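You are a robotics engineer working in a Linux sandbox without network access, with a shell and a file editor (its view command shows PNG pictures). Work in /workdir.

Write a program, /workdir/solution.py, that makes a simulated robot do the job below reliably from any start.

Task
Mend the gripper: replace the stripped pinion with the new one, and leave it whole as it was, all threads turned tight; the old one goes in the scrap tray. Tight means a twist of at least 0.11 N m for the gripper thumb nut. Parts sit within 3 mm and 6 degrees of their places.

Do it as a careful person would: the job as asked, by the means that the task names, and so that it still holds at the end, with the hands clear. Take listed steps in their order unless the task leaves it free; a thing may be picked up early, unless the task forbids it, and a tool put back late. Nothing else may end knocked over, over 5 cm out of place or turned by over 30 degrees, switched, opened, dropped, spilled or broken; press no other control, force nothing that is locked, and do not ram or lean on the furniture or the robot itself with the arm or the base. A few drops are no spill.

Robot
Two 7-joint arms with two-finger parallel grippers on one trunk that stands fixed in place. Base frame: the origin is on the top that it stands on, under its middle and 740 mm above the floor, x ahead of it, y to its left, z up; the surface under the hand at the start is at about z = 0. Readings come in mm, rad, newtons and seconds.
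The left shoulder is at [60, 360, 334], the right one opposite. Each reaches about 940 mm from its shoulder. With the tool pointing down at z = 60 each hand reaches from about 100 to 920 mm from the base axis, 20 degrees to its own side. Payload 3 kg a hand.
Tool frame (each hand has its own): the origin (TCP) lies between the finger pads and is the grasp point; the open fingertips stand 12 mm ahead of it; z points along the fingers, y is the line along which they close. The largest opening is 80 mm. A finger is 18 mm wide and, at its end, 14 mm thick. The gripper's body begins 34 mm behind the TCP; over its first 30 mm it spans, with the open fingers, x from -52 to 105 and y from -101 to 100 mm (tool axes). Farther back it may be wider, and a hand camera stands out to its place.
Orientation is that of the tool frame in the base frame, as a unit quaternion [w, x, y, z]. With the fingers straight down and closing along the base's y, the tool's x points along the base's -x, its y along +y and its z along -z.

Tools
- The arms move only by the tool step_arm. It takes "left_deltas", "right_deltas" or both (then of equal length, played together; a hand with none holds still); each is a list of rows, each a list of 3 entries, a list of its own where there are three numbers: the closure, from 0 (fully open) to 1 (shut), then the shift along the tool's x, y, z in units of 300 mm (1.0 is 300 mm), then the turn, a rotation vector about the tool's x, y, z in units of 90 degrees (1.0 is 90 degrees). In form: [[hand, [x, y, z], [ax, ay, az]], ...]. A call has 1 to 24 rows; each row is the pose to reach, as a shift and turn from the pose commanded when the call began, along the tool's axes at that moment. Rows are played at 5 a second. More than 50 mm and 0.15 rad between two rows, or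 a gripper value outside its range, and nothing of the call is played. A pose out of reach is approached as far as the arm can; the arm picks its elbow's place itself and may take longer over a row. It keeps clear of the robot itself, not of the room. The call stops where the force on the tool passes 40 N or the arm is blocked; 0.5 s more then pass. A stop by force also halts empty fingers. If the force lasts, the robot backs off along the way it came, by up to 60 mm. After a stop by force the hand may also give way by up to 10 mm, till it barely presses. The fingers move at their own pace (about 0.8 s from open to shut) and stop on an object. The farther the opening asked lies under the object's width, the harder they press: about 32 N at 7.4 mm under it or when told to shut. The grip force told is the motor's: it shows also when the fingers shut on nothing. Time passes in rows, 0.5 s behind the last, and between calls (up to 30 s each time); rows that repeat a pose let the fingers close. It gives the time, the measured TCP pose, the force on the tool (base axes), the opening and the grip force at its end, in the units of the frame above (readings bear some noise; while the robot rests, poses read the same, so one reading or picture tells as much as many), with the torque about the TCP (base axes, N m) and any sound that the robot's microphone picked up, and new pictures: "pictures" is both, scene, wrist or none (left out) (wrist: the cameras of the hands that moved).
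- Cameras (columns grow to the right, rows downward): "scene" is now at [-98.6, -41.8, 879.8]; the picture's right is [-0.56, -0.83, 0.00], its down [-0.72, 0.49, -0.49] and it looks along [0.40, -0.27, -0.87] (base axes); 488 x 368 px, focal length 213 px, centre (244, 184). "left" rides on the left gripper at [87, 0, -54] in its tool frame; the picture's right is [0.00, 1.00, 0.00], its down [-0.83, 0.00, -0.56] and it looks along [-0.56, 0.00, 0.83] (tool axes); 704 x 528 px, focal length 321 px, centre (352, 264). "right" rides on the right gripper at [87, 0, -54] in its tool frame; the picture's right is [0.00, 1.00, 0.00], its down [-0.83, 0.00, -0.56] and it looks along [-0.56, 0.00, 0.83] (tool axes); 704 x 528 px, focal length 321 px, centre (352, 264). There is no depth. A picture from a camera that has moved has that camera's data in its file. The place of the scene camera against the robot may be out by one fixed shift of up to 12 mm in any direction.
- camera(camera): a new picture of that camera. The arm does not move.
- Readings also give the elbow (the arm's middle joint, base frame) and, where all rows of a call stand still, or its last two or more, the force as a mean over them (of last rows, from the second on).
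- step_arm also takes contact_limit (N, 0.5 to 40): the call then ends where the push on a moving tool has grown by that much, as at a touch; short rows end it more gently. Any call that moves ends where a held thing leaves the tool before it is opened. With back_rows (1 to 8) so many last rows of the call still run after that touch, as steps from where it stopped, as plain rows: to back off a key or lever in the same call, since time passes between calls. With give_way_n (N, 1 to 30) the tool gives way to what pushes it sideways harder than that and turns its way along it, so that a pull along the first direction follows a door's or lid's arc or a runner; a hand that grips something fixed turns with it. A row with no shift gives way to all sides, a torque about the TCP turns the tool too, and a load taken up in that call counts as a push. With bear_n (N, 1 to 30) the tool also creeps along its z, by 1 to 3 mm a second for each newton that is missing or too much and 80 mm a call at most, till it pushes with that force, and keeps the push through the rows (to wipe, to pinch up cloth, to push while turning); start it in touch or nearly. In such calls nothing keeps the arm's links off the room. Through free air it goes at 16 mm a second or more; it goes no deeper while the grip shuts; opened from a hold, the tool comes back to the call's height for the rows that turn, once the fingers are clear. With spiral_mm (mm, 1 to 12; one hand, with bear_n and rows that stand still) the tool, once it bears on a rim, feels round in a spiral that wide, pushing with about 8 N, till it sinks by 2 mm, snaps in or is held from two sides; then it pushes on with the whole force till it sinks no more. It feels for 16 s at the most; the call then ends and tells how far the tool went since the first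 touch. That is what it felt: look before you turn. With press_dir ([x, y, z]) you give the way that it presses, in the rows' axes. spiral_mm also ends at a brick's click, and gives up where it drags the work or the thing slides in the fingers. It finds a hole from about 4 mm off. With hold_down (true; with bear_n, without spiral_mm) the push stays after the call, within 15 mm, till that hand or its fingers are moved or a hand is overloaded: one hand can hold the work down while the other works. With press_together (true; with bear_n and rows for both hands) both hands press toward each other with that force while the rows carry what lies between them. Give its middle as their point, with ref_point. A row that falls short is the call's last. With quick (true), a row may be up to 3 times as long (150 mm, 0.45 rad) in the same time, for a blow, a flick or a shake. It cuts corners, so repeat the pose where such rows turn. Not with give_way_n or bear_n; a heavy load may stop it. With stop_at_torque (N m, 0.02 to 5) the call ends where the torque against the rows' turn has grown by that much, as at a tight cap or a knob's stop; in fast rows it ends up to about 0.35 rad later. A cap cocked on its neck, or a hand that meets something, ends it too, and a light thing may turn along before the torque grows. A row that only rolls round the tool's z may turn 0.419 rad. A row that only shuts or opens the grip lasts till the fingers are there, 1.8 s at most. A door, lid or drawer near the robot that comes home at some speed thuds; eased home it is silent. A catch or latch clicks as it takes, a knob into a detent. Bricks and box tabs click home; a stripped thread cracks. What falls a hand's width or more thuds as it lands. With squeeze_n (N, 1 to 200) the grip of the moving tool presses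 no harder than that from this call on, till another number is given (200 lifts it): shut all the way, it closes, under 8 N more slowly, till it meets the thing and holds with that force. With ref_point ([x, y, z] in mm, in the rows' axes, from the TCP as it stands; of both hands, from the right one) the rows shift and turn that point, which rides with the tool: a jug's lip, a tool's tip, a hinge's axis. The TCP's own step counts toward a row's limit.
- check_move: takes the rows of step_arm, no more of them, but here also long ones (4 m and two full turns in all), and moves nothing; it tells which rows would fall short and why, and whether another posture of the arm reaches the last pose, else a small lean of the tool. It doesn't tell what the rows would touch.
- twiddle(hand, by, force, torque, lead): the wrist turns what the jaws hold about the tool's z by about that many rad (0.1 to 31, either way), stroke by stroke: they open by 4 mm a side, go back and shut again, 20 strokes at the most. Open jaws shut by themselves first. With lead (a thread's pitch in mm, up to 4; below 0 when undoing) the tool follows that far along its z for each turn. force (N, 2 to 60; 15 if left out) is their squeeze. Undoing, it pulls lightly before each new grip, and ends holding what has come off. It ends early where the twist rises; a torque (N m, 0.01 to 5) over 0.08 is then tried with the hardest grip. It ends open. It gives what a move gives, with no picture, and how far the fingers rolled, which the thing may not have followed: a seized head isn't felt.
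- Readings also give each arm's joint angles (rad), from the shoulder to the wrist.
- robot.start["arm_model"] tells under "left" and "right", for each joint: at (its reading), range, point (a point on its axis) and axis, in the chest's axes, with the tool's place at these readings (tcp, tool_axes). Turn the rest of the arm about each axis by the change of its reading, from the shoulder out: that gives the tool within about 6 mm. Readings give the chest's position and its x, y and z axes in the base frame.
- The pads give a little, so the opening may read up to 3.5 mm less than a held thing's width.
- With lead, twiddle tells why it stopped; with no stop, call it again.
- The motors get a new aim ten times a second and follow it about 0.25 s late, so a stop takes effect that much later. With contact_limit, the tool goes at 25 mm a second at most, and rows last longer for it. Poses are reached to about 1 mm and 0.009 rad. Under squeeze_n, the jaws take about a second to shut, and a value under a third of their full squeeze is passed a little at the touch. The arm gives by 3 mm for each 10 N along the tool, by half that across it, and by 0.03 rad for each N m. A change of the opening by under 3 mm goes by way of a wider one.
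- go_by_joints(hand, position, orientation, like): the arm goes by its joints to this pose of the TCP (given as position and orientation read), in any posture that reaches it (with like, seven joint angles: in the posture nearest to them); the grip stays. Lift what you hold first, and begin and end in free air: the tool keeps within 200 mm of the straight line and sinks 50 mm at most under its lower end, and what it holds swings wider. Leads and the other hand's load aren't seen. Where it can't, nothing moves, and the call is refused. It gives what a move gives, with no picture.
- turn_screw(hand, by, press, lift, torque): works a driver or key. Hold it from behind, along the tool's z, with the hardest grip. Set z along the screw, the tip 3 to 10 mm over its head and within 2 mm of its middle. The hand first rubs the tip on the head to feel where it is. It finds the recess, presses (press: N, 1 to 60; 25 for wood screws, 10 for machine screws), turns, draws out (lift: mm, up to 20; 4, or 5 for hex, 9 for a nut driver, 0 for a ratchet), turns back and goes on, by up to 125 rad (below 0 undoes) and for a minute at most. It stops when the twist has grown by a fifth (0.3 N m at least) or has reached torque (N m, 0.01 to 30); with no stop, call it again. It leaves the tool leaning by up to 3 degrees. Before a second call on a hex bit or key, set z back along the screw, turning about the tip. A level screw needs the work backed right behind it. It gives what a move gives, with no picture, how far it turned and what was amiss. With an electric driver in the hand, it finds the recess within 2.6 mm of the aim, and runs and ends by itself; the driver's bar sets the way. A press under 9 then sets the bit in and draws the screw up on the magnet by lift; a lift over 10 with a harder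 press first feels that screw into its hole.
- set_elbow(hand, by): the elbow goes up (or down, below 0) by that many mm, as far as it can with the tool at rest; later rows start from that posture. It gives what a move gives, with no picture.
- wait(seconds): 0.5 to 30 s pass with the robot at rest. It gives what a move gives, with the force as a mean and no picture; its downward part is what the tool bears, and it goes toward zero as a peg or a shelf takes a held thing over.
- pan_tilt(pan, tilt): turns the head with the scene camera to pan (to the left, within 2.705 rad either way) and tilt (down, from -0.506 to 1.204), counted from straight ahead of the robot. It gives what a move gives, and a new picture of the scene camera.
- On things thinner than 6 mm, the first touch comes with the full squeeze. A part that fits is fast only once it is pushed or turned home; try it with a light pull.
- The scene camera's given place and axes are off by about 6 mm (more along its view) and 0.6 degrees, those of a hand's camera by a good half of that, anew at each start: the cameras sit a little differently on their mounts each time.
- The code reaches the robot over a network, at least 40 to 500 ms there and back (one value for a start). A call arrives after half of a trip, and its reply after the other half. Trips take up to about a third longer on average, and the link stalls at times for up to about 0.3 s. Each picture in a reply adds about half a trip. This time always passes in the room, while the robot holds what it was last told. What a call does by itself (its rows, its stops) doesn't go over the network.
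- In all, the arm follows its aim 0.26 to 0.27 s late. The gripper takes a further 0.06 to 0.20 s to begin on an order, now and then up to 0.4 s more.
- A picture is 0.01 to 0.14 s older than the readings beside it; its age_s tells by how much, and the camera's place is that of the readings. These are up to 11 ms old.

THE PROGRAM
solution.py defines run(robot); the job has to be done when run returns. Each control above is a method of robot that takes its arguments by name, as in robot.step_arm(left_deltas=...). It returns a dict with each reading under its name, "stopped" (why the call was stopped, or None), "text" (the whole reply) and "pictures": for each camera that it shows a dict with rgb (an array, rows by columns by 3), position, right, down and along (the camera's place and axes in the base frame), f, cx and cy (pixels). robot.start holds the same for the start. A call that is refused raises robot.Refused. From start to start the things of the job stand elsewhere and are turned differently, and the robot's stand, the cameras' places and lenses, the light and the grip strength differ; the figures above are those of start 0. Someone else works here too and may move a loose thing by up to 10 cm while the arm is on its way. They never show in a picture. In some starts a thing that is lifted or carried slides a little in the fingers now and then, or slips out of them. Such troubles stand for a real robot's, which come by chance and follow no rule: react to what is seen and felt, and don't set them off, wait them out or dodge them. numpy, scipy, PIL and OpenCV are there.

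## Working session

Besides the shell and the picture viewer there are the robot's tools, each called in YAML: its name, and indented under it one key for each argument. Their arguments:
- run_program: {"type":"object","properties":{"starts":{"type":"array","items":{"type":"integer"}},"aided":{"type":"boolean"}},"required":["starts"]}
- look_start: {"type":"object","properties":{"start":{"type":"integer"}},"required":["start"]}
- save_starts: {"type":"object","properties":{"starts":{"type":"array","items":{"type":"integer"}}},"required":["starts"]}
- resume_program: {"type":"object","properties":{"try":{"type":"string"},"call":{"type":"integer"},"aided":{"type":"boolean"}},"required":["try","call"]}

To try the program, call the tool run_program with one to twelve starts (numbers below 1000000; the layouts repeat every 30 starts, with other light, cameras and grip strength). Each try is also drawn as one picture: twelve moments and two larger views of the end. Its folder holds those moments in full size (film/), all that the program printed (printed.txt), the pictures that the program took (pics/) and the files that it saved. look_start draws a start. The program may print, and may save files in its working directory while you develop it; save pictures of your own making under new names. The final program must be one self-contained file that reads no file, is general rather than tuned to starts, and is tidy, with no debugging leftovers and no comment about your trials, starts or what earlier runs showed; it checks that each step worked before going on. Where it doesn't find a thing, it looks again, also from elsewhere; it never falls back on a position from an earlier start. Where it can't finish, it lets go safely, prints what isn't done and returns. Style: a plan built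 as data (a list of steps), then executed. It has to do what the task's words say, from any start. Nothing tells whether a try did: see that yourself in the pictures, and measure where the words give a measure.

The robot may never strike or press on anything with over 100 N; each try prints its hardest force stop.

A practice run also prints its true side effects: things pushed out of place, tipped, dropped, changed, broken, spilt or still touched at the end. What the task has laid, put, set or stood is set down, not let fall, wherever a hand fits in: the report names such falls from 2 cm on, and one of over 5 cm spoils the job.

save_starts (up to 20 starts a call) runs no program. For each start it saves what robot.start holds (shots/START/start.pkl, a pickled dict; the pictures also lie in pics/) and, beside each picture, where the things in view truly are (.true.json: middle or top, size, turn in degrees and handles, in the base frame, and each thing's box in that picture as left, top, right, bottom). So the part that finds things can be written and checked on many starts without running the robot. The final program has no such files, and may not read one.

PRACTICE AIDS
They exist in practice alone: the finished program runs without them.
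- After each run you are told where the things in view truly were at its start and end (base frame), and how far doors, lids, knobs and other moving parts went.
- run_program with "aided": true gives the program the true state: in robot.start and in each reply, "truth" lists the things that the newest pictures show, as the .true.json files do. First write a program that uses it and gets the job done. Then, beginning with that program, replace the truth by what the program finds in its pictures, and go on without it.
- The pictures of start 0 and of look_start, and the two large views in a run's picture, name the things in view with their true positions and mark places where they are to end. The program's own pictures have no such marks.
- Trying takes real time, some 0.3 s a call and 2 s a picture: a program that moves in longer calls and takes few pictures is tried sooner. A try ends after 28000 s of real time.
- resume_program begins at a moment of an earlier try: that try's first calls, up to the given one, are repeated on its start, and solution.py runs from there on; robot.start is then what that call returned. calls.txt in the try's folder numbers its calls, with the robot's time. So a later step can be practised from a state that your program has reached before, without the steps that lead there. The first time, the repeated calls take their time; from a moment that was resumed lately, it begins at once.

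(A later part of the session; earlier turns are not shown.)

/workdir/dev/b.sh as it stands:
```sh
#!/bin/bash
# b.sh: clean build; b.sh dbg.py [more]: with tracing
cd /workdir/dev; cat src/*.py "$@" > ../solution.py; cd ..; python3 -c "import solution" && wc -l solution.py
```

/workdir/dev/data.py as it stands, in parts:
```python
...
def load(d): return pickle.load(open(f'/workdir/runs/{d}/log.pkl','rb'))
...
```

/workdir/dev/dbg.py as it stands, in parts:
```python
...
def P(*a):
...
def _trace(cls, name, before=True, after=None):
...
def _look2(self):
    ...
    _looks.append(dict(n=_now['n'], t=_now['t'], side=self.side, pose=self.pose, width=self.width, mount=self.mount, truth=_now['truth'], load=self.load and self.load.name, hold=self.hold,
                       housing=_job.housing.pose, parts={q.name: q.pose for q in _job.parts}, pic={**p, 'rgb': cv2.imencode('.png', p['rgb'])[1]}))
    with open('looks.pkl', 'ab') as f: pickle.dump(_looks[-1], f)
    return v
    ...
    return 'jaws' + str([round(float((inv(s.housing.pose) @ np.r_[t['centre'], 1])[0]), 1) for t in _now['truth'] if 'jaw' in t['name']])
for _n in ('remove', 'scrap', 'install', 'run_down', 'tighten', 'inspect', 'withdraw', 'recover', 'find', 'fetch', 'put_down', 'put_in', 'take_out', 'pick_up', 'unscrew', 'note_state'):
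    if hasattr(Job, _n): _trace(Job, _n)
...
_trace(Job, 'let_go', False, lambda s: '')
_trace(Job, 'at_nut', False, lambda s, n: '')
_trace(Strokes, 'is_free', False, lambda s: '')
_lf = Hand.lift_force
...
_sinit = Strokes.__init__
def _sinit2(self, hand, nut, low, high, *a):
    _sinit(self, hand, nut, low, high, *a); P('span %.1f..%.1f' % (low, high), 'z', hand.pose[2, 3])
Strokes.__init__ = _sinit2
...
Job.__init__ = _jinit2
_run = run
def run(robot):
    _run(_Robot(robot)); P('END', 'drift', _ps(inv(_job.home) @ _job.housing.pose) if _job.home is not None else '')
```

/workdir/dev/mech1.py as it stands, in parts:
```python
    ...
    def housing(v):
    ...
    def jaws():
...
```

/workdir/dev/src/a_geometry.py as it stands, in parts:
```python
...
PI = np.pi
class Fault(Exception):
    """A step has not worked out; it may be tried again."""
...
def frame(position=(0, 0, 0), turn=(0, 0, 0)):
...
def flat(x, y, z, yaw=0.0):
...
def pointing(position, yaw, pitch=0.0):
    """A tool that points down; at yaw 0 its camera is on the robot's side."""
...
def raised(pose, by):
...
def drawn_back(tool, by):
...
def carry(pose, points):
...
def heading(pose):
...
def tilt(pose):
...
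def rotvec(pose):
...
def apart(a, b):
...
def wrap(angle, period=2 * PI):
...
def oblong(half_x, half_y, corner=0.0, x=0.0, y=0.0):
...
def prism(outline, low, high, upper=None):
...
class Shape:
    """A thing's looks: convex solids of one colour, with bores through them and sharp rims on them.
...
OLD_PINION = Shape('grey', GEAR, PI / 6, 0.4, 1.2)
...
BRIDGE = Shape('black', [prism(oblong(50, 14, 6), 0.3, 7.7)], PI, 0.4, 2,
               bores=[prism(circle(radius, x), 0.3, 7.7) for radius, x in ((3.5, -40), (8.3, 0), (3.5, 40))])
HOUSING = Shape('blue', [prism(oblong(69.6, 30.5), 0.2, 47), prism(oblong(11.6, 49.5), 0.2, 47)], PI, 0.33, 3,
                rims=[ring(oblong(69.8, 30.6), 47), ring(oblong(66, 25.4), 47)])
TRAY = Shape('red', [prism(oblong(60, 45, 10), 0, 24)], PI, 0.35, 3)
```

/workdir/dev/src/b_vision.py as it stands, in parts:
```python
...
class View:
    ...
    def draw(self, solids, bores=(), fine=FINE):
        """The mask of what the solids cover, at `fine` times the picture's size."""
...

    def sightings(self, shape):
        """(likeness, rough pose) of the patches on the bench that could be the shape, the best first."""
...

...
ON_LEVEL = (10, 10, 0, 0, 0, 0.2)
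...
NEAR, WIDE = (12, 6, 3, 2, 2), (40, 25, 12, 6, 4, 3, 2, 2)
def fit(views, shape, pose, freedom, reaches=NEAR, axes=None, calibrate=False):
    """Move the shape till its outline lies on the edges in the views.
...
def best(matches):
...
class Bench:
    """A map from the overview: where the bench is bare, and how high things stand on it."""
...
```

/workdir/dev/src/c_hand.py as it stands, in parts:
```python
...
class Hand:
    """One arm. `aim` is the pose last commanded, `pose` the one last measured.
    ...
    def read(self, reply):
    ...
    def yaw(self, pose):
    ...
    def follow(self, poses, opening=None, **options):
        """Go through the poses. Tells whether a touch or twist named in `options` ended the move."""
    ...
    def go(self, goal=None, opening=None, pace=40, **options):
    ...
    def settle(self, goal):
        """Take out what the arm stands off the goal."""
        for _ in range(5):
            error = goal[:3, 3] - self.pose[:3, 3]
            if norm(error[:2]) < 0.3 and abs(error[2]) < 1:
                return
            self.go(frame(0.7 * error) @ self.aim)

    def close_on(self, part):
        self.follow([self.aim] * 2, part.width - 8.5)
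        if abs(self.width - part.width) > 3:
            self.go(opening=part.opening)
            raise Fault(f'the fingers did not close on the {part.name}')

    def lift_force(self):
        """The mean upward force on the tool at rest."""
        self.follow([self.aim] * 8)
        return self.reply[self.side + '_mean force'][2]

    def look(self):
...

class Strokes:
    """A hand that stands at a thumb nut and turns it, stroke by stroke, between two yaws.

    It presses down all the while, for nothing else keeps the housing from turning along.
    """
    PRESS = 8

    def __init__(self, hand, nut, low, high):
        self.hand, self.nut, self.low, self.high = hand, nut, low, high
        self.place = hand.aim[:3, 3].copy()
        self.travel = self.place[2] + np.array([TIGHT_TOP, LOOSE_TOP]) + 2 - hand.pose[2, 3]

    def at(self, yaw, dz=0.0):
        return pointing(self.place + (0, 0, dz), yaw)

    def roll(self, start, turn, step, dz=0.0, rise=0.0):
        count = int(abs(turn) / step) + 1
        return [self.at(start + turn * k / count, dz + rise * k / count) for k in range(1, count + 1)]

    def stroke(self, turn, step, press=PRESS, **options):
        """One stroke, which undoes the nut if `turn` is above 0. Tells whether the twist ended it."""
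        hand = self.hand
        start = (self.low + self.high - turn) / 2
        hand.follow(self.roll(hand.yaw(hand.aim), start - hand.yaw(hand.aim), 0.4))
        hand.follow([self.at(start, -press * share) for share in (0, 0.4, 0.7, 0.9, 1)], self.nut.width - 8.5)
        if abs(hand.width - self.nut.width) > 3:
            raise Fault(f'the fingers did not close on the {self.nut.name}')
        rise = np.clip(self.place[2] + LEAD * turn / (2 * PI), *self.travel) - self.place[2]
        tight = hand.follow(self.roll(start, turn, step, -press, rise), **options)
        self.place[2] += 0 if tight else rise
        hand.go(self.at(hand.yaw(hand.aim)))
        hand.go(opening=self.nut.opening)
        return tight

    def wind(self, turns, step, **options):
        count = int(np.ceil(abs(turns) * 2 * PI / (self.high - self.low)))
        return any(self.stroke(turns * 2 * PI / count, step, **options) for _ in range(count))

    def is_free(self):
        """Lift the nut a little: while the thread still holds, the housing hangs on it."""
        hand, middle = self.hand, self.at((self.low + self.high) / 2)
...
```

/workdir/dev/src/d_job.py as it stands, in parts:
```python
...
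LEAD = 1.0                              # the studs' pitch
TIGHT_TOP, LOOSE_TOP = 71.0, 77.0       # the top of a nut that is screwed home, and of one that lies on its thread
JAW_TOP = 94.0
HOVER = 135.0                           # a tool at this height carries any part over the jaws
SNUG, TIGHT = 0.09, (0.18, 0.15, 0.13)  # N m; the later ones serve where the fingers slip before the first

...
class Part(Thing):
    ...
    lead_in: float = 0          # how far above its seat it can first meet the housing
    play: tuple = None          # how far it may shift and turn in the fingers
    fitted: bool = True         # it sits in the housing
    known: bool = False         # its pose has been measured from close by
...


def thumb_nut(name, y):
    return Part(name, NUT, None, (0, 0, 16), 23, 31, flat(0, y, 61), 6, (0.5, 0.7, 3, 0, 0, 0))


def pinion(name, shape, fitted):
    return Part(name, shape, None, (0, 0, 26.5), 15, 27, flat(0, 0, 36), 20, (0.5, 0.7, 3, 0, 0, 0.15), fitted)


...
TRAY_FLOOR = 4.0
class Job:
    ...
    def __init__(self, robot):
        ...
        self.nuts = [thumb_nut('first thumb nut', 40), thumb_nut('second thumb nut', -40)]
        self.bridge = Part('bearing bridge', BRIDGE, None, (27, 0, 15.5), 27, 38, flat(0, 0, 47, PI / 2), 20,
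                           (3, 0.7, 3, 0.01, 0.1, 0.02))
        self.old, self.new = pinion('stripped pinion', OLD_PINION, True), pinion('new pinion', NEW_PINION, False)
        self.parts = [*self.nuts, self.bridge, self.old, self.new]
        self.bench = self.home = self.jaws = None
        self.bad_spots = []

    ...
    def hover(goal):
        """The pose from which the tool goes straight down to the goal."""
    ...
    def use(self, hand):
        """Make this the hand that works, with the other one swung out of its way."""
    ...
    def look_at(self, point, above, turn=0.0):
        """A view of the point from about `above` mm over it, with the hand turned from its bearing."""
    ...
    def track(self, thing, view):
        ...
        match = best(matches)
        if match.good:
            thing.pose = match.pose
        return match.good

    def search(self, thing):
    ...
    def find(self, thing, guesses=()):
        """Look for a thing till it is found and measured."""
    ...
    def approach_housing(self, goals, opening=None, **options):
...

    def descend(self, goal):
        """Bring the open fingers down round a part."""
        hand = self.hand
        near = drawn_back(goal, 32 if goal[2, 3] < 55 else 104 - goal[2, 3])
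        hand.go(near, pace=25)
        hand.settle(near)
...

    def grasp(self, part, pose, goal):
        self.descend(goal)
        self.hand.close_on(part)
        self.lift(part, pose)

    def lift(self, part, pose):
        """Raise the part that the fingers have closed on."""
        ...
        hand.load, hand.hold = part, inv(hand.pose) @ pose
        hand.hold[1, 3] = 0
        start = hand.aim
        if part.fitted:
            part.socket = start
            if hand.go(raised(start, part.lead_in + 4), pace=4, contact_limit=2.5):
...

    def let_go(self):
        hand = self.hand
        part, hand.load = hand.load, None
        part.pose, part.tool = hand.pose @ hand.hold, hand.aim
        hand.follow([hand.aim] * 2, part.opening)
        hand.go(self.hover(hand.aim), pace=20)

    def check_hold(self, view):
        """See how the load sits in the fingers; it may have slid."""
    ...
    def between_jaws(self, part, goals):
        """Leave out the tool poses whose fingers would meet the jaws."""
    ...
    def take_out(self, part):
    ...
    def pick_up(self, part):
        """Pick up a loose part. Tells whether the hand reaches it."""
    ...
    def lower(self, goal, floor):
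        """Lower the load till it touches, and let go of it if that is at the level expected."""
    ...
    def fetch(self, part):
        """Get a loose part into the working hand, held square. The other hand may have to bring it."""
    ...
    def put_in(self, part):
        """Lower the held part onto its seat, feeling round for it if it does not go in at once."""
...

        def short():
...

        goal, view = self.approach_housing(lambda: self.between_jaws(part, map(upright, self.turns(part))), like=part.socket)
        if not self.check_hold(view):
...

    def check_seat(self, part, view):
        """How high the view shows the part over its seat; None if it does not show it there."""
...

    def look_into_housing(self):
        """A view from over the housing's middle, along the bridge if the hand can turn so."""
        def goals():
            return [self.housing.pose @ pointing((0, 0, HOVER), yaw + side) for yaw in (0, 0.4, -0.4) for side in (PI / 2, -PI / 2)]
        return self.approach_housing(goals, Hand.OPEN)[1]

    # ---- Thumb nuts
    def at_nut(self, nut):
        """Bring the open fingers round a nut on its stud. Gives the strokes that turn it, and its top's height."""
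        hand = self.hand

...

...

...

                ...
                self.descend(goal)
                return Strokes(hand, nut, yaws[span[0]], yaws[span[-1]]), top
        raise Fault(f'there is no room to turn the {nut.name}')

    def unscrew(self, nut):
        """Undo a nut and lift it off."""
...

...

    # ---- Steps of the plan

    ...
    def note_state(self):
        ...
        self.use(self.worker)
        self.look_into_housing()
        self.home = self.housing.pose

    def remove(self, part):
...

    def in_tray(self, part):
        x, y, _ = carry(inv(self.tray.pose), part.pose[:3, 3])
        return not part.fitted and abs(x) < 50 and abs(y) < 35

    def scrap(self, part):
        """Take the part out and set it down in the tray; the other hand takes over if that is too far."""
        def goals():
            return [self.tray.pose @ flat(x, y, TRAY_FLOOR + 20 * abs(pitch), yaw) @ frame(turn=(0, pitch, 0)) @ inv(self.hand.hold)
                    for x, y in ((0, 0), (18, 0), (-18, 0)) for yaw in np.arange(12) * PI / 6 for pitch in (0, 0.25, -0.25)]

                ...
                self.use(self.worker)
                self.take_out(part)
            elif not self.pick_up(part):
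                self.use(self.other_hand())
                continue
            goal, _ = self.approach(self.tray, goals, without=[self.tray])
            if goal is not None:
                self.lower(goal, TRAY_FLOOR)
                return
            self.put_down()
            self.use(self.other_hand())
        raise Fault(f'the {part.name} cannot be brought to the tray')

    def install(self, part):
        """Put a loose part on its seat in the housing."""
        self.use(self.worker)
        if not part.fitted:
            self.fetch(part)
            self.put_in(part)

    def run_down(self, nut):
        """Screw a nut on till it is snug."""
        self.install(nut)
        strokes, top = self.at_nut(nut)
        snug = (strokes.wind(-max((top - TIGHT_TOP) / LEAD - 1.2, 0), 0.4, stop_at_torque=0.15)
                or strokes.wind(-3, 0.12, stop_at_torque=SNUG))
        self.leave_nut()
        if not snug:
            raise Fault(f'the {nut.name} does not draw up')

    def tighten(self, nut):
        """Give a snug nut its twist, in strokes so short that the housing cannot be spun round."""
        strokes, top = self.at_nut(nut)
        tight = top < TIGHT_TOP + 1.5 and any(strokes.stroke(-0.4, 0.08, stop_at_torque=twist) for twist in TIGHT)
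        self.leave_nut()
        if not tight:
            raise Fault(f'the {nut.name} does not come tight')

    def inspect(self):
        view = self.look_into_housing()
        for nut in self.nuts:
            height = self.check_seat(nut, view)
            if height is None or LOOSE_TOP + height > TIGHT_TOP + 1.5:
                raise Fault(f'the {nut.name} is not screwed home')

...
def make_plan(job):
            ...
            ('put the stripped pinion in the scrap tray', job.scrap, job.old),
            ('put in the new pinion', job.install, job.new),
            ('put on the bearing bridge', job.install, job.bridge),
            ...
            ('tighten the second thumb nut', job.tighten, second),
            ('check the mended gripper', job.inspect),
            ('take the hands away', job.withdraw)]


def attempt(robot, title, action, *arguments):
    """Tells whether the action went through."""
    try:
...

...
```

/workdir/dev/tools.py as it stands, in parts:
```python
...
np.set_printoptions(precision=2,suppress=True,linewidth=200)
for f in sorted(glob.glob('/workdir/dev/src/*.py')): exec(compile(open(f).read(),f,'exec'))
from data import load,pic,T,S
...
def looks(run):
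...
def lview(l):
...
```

```bash
cd /workdir/dev; cp -r src src_014; python3 - <<'E'
import re
def sub(path, old, new):
    s = open(path).read()
    assert s.count(old) == 1, (path, old[:60], s.count(old))
    open(path, 'w').write(s.replace(old, new))
A, B, C, D = 'src/a_geometry.py', 'src/b_vision.py', 'src/c_hand.py', 'src/d_job.py'

sub(A, "TRAY = Shape(", "JAW = Shape('white', [prism(oblong(4, 9, x=42), 93.5, 94)], 2 * PI, 0.42, 1)\nTRAY = Shape(")

sub(B, '''    def sightings(self, shape):''', '''    def share(self, shape, pose):
        """How much of what the shape would cover here has its colour."""
        cover = self.cover(shape, pose)
        return (cover & (self.colours[shape.colour] > 0)).sum() / max(cover.sum(), 1)

    def sightings(self, shape):''')

sub(C, '''        for _ in range(5):
            error = goal[:3, 3] - self.pose[:3, 3]
            if norm(error[:2]) < 0.3 and abs(error[2]) < 1:
                return
            self.go(frame(0.7 * error) @ self.aim)
''', '''        for _ in range(5):
            error, twist = goal[:3, 3] - self.pose[:3, 3], rotvec(inv(self.pose) @ goal)
            if norm(error[:2]) < 0.3 and abs(error[2]) < 1 and norm(twist) < 0.008:
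                return
            self.go(frame(0.7 * error) @ self.aim @ frame(turn=0.5 * twist))

    def rub(self, goal, width, twist):
        """Bear lightly on the load and rub it round about the goal, so that it sinks in where it fits."""
        centre = raised(goal, self.aim[2, 3] - goal[2, 3])
        pivot = frame((centre @ self.hold)[:3, 3])
        poses = []
        for phase in np.arange(1, 25) * PI / 24:
            swell = np.sqrt(abs(np.sin(phase)))
            offset = flat(*swell * np.array([width * np.cos(7 * phase), width * np.sin(7 * phase), 0, twist * np.sin(4 * phase)]))
            poses.append(pivot @ offset @ inv(pivot) @ centre)
        self.follow(poses, bear_n=4)
''')

s = open(C).read()
s = s[:s.index('class Strokes:')] + '''class Strokes:
    """A hand that stands at a thumb nut and turns it, stroke by stroke, between two yaws.

    It presses down all the while, for nothing else keeps the housing from turning along:
    the greater the twist, the deeper it aims below the place where it grips.
    """
    LIGHT, FIRM, HARD = 3.0, 5.0, 7.5

    def __init__(self, hand, nut, top, low, high):
        self.hand, self.nut, self.low, self.high = hand, nut, low, high
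        self.top = top
        self.place = hand.aim[:3, 3] - (0, 0, top)

    def at(self, yaw, dz=0.0):
        return pointing(self.place + (0, 0, self.top + dz), yaw)

    def roll(self, start, turn, step, dz=0.0, rise=0.0):
        count = int(abs(turn) / step) + 1
        return [self.at(start + turn * k / count, dz + rise * k / count) for k in range(1, count + 1)]

    def stroke(self, turn, step, press, **options):
        """One stroke, which undoes the nut if `turn` is above 0. Tells whether the twist ended it."""
        hand = self.hand
        start = (self.low + self.high - turn) / 2
        hand.follow(self.roll(hand.yaw(hand.aim), start - hand.yaw(hand.aim), 0.4))
        hand.follow([self.at(start, -press * share) for share in (0, 0.4, 0.8, 1)], self.nut.width - 8.5)
        if abs(hand.width - self.nut.width) > 3:
            raise Fault(f'the fingers did not close on the {self.nut.name}')
        rise = np.clip(self.top + LEAD * turn / (2 * PI), TIGHT_TOP, LOOSE_TOP) - self.top
        tight = hand.follow(self.roll(start, turn, step, -press, rise), **options)
        self.top += 0 if tight else rise
        hand.go(self.at(hand.yaw(hand.aim)))
        hand.go(opening=self.nut.opening)
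        return tight

    def wind(self, turns, step, press, **options):
        count = int(np.ceil(abs(turns) * 2 * PI / (self.high - self.low)))
        return any(self.stroke(turns * 2 * PI / count, step, press, **options) for _ in range(count))

    def draw_up(self):
        """Run the nut down: briskly at first, and slowly where it may come snug. Tells whether it did."""
        brisk = max((self.top - TIGHT_TOP) / LEAD - 1.3, 0)
        self.wind(-brisk, 0.4, self.LIGHT, stop_at_torque=TIGHT[1])
        return self.wind(-3, 0.12, self.FIRM, stop_at_torque=SNUG)

    def is_free(self):
        """Lift the nut a little: while the thread still holds, the housing hangs on it."""
        hand, middle = self.hand, self.at((self.low + self.high) / 2)
        hand.go(middle)
        empty = hand.lift_force()
        hand.close_on(self.nut)
        hand.go(raised(middle, 4), pace=2)
        free = hand.lift_force() > empty - 0.9
        if not free:
            hand.go(middle, pace=2)
            hand.go(opening=self.nut.opening)
        return free
'''
open(C, 'w').write(s)

sub(D, '''    play: tuple = None          # how far it may shift and turn in the fingers
''', '''    twist: float = 0            # how far it is turned to and fro when it catches on its way in
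    play: tuple = None          # how far it may shift and turn in the fingers
''')
sub(D, "flat(0, y, 61), 6, (0.5, 0.7, 3, 0, 0, 0))", "flat(0, y, 61), 6, 0, (0.5, 0, 3, 0, 0, 0))")
sub(D, "flat(0, 0, 36), 20, (0.5, 0.7, 3, 0, 0, 0.15), fitted)", "flat(0, 0, 36), 20, 0.17, (0.5, 0, 3, 0, 0, 0), fitted)")
sub(D, '''flat(0, 0, 47, PI / 2), 20,
                           (3, 0.7, 3, 0.01, 0.1, 0.02))''', '''flat(0, 0, 47, PI / 2), 20, 0.025,
                           (3, 0, 3, 0, 0.1, 0))''')
sub(D, '''        self.bench = self.home = self.jaws = None
''', '''        self.jaws = [Part('jaw', JAW, None, (41, 0, 91), 18, 32, flat(0, 0, 0, yaw)) for yaw in (0, PI)]
        self.bench = self.home = self.jaw_homes = None
''')
sub(D, '''        hand.hold[1, 3] = 0
''', '''        hand.hold[1, 3] = 0
        if part is self.bridge:
            hand.hold[:3, :3] = flat(0, 0, 0, -wrap(heading(hand.hold), PI))[:3, :3] @ hand.hold[:3, :3]
''')
sub(D, '''        if match.good:
            hand.hold = inv(hand.pose) @ match.pose
        return match.good
''', '''        if match.quality > 0.7 * hand.load.shape.fair:
            hand.hold = inv(hand.pose) @ match.pose
''')
s = open(D).read()
a, b = s.index('        goal, view = self.approach_housing(lambda: self.between_jaws(part, map(upright'), s.index('    def check_seat(')
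s = s[:a] + '''        for width in (1.0, 1.6, 2.4):
            goal, view = self.approach_housing(lambda: self.between_jaws(part, map(upright, self.turns(part))), like=part.socket)
            self.check_hold(view)
            if tilt(hand.hold @ pointing((0, 0, 0), 0)) > 0.07:
                raise Fault(f'the {part.name} has tipped in the fingers')
            goal = min(map(upright, self.turns(part)), key=lambda tool: norm(rotvec(inv(goal) @ tool)))
            above = raised(goal, part.lead_in + 5)
            hand.go(above, pace=15)
            hand.settle(above)
            hand.go(raised(hand.aim, -part.lead_in - 9), pace=2.5, contact_limit=3)
            for _ in range(3):
                if short() > 2:
                    hand.rub(goal, width, part.twist * np.sqrt(width))
            if short() <= 3.2:
                self.let_go()
                part.fitted = True
                return
            hand.go(raised(hand.aim, above[2, 3] - hand.aim[2, 3]), pace=3)
            hand.go(self.hover(goal), pace=15)
        raise Fault(f'the {part.name} does not go onto its seat')

''' + s[b:]
open(D, 'w').write(s)

sub(D, '''    def look_into_housing(self):
        """A view from over the housing's middle, along the bridge if the hand can turn so."""
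        def goals():
            return [self.housing.pose @ pointing((0, 0, HOVER), yaw + side) for yaw in (0, 0.4, -0.4) for side in (PI / 2, -PI / 2)]
        return self.approach_housing(goals, Hand.OPEN)[1]
''', '''    def look_into_housing(self, slants=(0, 0.3, -0.3, 0.6, -0.6)):
        """A view from over the housing's middle, along the bridge or at one of the slants to it."""
        def goals():
            return [self.housing.pose @ pointing((0, 0, HOVER), yaw + side) for yaw in slants for side in (PI / 2, -PI / 2)]
        return self.approach_housing(goals, Hand.OPEN)[1]

    # ---- Jaws

    def jaw_places(self):
        """How far out each jaw stands on its track."""
        places = [None, None]
        for slants in ((0, 0.3, -0.3), (0.5,), (-0.5,), (0.9, -0.9)):
            try:
                view = self.look_into_housing(slants)
            except Fault:
                continue
            for k, jaw in enumerate(self.jaws):
                track = self.housing.pose @ jaw.seat
                match = best([fit([view], JAW, track @ frame((x, 0, 0)), (3, 0.5, 0, 0, 0, 0), NEAR[1:], track)
                              for x in (0, -3, 3, -6, 6, -10, 10)])
                if match.good and places[k] is None:
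                    jaw.pose, places[k] = match.pose, (inv(track) @ match.pose)[0, 3]
            if None not in places:
                return np.array(places)
        raise Fault('the jaws are not to be made out')

    def shift_jaw(self, jaw, place, by, twist):
        """Grip a jaw and slide it outward by so much; with it, turn the housing by the twist."""
        hand = self.hand

        def goals():
            return [self.housing.pose @ jaw.seat @ frame((place, 0, 0)) @ pointing(jaw.grip, yaw) for yaw in (0, PI)]

        goal, _ = self.approach_housing(goals, jaw.opening)
        self.descend(goal, 20)
        hand.close_on(jaw)
        track = self.housing.pose @ jaw.seat
        move = track @ flat(0, 0, 0, twist) @ frame((by, 0, 0)) @ inv(track)
        end = move @ hand.pose
        hand.follow([flat(*(1 - t) * hand.aim[:3, 3] + t * (move @ hand.aim)[:3, 3], t * twist) @ frame(-hand.aim[:3, 3]) @ hand.aim
                     for t in np.arange(1, 9) / 8])
        hand.settle(end)
        self.housing.pose = self.housing.pose @ flat(0, 0, 0, twist)
        hand.go(opening=jaw.opening)
        self.rise()
''')
sub(D, '''    def descend(self, goal):
        """Bring the open fingers down round a part."""
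        hand = self.hand
        near = drawn_back(goal, 32 if goal[2, 3] < 55 else 104 - goal[2, 3])
''', '''    def descend(self, goal, last=32):
        """Bring the open fingers down round a part, feeling their way for the last stretch."""
        hand = self.hand
        near = drawn_back(goal, last)
''')
sub(D, '''    def let_go(self):
        hand = self.hand
        part, hand.load = hand.load, None
        part.pose, part.tool = hand.pose @ hand.hold, hand.aim
        hand.follow([hand.aim] * 2, part.opening)
        hand.go(self.hover(hand.aim), pace=20)
''', '''    def rise(self):
        self.hand.go(self.hover(self.hand.aim), pace=20)

    def let_go(self):
        hand = self.hand
        part, hand.load = hand.load, None
        part.pose, part.tool = hand.pose @ hand.hold, hand.aim
        hand.follow([hand.aim] * 2, part.opening)
        self.rise()
''')
sub(D, "        self.descend(goal)\n        self.hand.close_on(part)", "        self.descend(goal, 42 if part.fitted else 32)\n        self.hand.close_on(part)")
sub(D, '''Gives the strokes that turn it, and its top's height."""''', '''Gives the strokes that turn it."""''')
sub(D, "return Strokes(hand, nut, yaws[span[0]], yaws[span[-1]]), top", "return Strokes(hand, nut, top, yaws[span[0]], yaws[span[-1]])")
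s = open(D).read()
a, b = s.index('    def unscrew(self, nut):'), s.index('    # ---- Steps of the plan')
s = s[:a] + '''    def break_loose(self, strokes):
        """Start a tight nut with a short stroke, and see that the housing has not turned along."""
        before = heading(self.housing.pose)
        strokes.stroke(0.45, 0.08, Strokes.HARD)
        if self.track(self.housing, self.hand.look()) and wrap(heading(self.housing.pose) - before) > 0.3:
            strokes.stroke(-0.45, 0.08, Strokes.LIGHT)
            raise Fault(f'the {strokes.nut.name} does not come loose')

    def unscrew(self, nut):
        """Undo a nut and lift it off."""
        strokes = self.at_nut(nut)
        if strokes.top < TIGHT_TOP + 1.5:
            self.break_loose(strokes)
        for turns in ((LOOSE_TOP - strokes.top) / LEAD + 0.5, 1, 1):
            strokes.wind(turns, 0.4, Strokes.LIGHT)
            if strokes.is_free():
                self.lift(nut, self.hand.pose @ inv(pointing((0, 0, nut.grip[2] + 2), 0)))
                return
        raise Fault(f'the {nut.name} does not come off')

''' + s[b:]
open(D, 'w').write(s)
sub(D, '''        self.look_into_housing()
        self.home = self.housing.pose
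''', '''        self.jaw_homes = self.jaw_places()
        self.home = self.housing.pose

    def restore(self):
        """Bring the jaws back to their places and the housing to its heading, if the work has shifted them."""
        self.use(self.worker)
        for rounds_left in range(4, -1, -1):
            places = self.jaw_places()
            shifts, twist = self.jaw_homes - places, wrap(heading(self.home) - heading(self.housing.pose))
            k = abs(shifts).argmax()
            if abs(shifts[k]) < (1.2 if rounds_left else 2.2) and abs(twist) < (0.2 if rounds_left else 0.4):
                self.new.seat = flat(0, 0, self.new.seat[2, 3], places.mean() / PITCH_RADIUS)
                return
            if rounds_left:
                self.shift_jaw(self.jaws[k], places[k], shifts[k], np.clip(twist, -0.4, 0.4) * (abs(twist) > 0.1))
        raise Fault('the jaws do not stay in their places')
''')
sub(D, "JAW_TOP = 94.0\n", "JAW_TOP = 94.0\nPITCH_RADIUS = 15.0                     # the pinion's\n")
sub(D, '''    def in_tray(self, part):
        x, y, _ = carry(inv(self.tray.pose), part.pose[:3, 3])
        return not part.fitted and abs(x) < 50 and abs(y) < 35
''', '''    def in_tray(self, part):
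        """Look whether the part lies in the tray."""
        view = self.look_at(self.tray.pose[:3, 3], 130)
        if not self.track(self.tray, view):
            self.find(self.tray)
            view = self.hand.look()
        floor = view.draw([carry(self.tray.pose, prism(oblong(50, 35), TRAY_FLOOR, 12))], fine=1) > 0
        return (floor & (view.colours[part.shape.colour] > 0)).sum() > 0.35 * view.cover(part.shape, self.tray.pose).sum()
''')
sub(D, '''                self.take_out(part)
            elif not self.pick_up(part):''', '''                self.take_out(part)
            elif not part.known and apart(part.pose, self.tray.pose) < 150 and self.in_tray(part):
                return
            elif not self.pick_up(part):''')
sub(D, '''                self.lower(goal, TRAY_FLOOR)
                return
''', '''                self.lower(goal, TRAY_FLOOR)
                part.known = False
                if self.in_tray(part):
                    return
                raise Fault(f'the {part.name} is not in the tray')
''')
s = open(D).read()
a, b = s.index('    def install(self, part):'), s.index('    def inspect(self):')
s = s[:a] + '''    def install(self, part):
        """Put a loose part on its seat in the housing."""
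        self.use(self.worker)
        if not part.fitted:
            self.fetch(part)
            self.put_in(part)
        if part not in self.nuts and self.look_into_housing().share(part.shape, self.housing.pose @ part.seat) < 0.4:
            part.fitted = part.known = False
            raise Fault(f'the {part.name} is not on its seat')

    def run_down(self, nut):
        """Screw a nut on till it is snug."""
        self.install(nut)
        snug = self.at_nut(nut).draw_up()
        self.rise()
        if not snug:
            raise Fault(f'the {nut.name} does not draw up')

    def tighten(self, nut):
        """Give a snug nut its twist, in strokes so short that the housing cannot be spun round."""
        self.install(nut)
        strokes = self.at_nut(nut)
        for twist in TIGHT:
            if strokes.top < TIGHT_TOP + 1.2 and strokes.stroke(-0.4, 0.08, Strokes.HARD, stop_at_torque=twist):
                self.rise()
                return
            strokes.draw_up()
        raise Fault(f'the {nut.name} does not come tight')

''' + s[b:]
open(D, 'w').write(s)
sub(D, '''            ('put in the new pinion', job.install, job.new),''', '''            ('line up the jaws', job.restore),
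            ('put in the new pinion', job.install, job.new),''')
sub(D, '''            ('check the mended gripper', job.inspect),''', '''            ('leave the jaws as they were', job.restore),
            ('check the mended gripper', job.inspect),''')
E
python3 - <<'E'
s=open('/workdir/dev/dbg.py').read()
s=s.replace("'unscrew', 'note_state'):","'unscrew', 'note_state', 'restore', 'shift_jaw'):")
s=s.replace("def _sinit2(self, hand, nut, low, high, *a):\n    _sinit(self, hand, nut, low, high, *a); P('span %.1f..%.1f' % (low, high), 'z', hand.pose[2, 3])","def _sinit2(self, hand, nut, top, low, high):\n    _sinit(self, hand, nut, top, low, high); P('span %.1f..%.1f' % (low, high), 'top %.1f' % top, 'z', hand.pose[2, 3])")
s=s.replace("_trace(Job, 'at_nut', False, lambda s, n: '')\n","_trace(Job, 'jaw_places', False, lambda s: '')\n_trace(Job, 'in_tray', False, lambda s, p: '')\n_trace(View, 'share', False, lambda s, *a: '')\n")
s=s.replace("""def attempt(robot, title, action, *arguments):
    try:""","""def _state(job):
    keep = lambda o, ks: {k: getattr(o, k) for k in ks}
    return dict(hands=[{**keep(h, ('mount', 'calibrated', 'hold', 'aim', 'opening')), 'load': h.load and h.load.name} for h in job.hands],
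                hand=job.hand and job.hand.side, worker=job.worker and job.worker.side, housing=job.housing.pose, tray=job.tray.pose,
                parts=[keep(p, ('pose', 'seat', 'fitted', 'known', 'tool', 'socket')) for p in job.parts],
                job=keep(job, ('home', 'jaw_homes', 'bad_spots')))
def _restore(job, run, call):
    with open(f'/workdir/runs/{run}/states.pkl', 'rb') as f:
        bench = pickle.load(f)
        while True:
            c, title, st = pickle.load(f)
            if c == call: break
    job.bench = Bench.__new__(Bench); job.bench.__dict__.update(bench)
    for h, d in zip(job.hands, st['hands']):
        h.__dict__.update(d); h.load = next((p for p in job.parts if p.name == d['load']), None)
    job.hand, job.worker = (next((h for h in job.hands if h.side == st[k]), None) for k in ('hand', 'worker'))
    job.housing.pose, job.tray.pose = st['housing'], st['tray']
    for p, d in zip(job.parts, st['parts']): p.__dict__.update(d)
    job.__dict__.update(st['job']); _now['calls'] = call
    return title
def attempt(robot, title, action, *arguments):
    if _job.bench is not None and title != 'free the hand':
        with open('states.pkl', 'ab') as f:
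            if f.tell() == 0: pickle.dump(_job.bench.__dict__, f)
            pickle.dump((_now['calls'], title, _state(_job)), f)
        P('STEP', title)
    try:""")
s=s.replace("""_run = run
""","""_RESUME = None
_make_plan = make_plan
def make_plan(job):
    plan = _make_plan(job)
    if _RESUME:
        titles = [t for t, *_ in plan]; first = titles.index(_restore(job, *_RESUME[:2]))
        plan = plan[first:first + _RESUME[2]]
    return plan
_run = run
""")
s=s.replace("'rgb': cv2.imencode('.png', p['rgb'])[1]","'rgb': cv2.imencode('.jpg', p['rgb'], [cv2.IMWRITE_JPEG_QUALITY, 98, cv2.IMWRITE_JPEG_SAMPLING_FACTOR, cv2.IMWRITE_JPEG_SAMPLING_FACTOR_444])[1]")
open('/workdir/dev/dbg.py','w').write(s)
E
./b.sh dbg.py; cat > t11.py <<'E'
from tools import *
for r in ('014_start16','014_start13','014_start2','014_start0'):
    L=looks(r)
    parts={'bearing bridge':Part('b',BRIDGE,seat=flat(0,0,47,PI/2)),'stripped pinion':Part('o',OLD_PINION,seat=flat(0,0,36))}
    for name,p in parts.items():
        yes,no=[],[]
        for l in L[9:]:
            if abs(l['pose'][2,3]-135)>3 or apart(l['pose'],l['housing'])>48 or l['load']: continue
            v=lview(l); h=fit([v],HOUSING,l['housing'],ON_LEVEL).pose
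            there=lambda nm:any(t['name']==nm and norm(np.array(t['centre'][:2])-h[:2,3])<5 and 40<t['centre'][2]<56 for t in l['truth'])
            if name!='bearing bridge' and there('bearing bridge'): continue
            (yes if there(name) else no).append('%d:%.2f'%(l['n'],v.share(p.shape,h@p.seat)))
        print('  ',name,'yes',*yes,'| no',*no)
E
python3 t11.py; df -h /workdir | tail -1; python3 -c "import cv2;print(cv2.__version__, cv2.IMWRITE_JPEG_SAMPLING_FACTOR_444)"
```

```text
1439 solution.py
   bearing bridge yes 10:0.37 11:0.51 12:0.47 13:0.60 14:0.54 17:0.78 20:0.86 41:0.54 44:0.52 45:0.54 46:0.42 47:0.40 | no 23:0.11
   stripped pinion yes 23:0.95 | no
   bearing bridge yes 10:0.35 11:0.49 14:0.46 15:0.23 18:0.86 | no 21:0.16
   stripped pinion yes 21:0.95 | no
   bearing bridge yes 10:0.49 11:0.42 14:0.77 17:0.85 35:0.59 38:0.60 39:0.56 40:0.58 41:0.45 | no 20:0.13
   stripped pinion yes 20:0.99 | no
   bearing bridge yes 11:0.44 12:0.56 13:0.48 14:0.48 15:0.53 18:0.60 21:0.88 44:0.74 47:0.44 48:0.53 49:0.43 50:0.43 | no 24:0.15
   stripped pinion yes 24:0.96 | no
/dev/vda        252G  1.8G   80G   3% /
4.12.0 1118481
```

```bash
cd /workdir/dev; cat > ed.py <<'E'
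A, B, C, D = ['/workdir/dev/src/' + n for n in ('a_geometry.py', 'b_vision.py', 'c_hand.py', 'd_job.py')]
def sub(path, old, new):
    s = open(path).read()
    assert s.count(old) == 1, (path, old[:60], s.count(old))
    open(path, 'w').write(s.replace(old, new))
def cut(path, start, end, new):
    s = open(path).read()
    assert s.count(start) == 1, (path, start[:60], s.count(start))
    a = s.index(start); b = s.index(end, a)
    open(path, 'w').write(s[:a] + new + s[b:])
E
python3 - <<'E'
from ed import *
cut(D, "        move = track @ flat(0, 0, 0, twist)", "        self.housing.pose = self.housing.pose @ flat(0, 0, 0, twist)", '''        moves = [track @ flat(0, 0, 0, t * twist) @ frame((t * by, 0, 0)) @ inv(track) for t in np.arange(1, 9) / 8]
        end = moves[-1] @ hand.pose
        hand.follow([move @ hand.aim for move in moves])
        hand.settle(end)
''')
E
./b.sh dbg.py
```

```text
1438 solution.py
```

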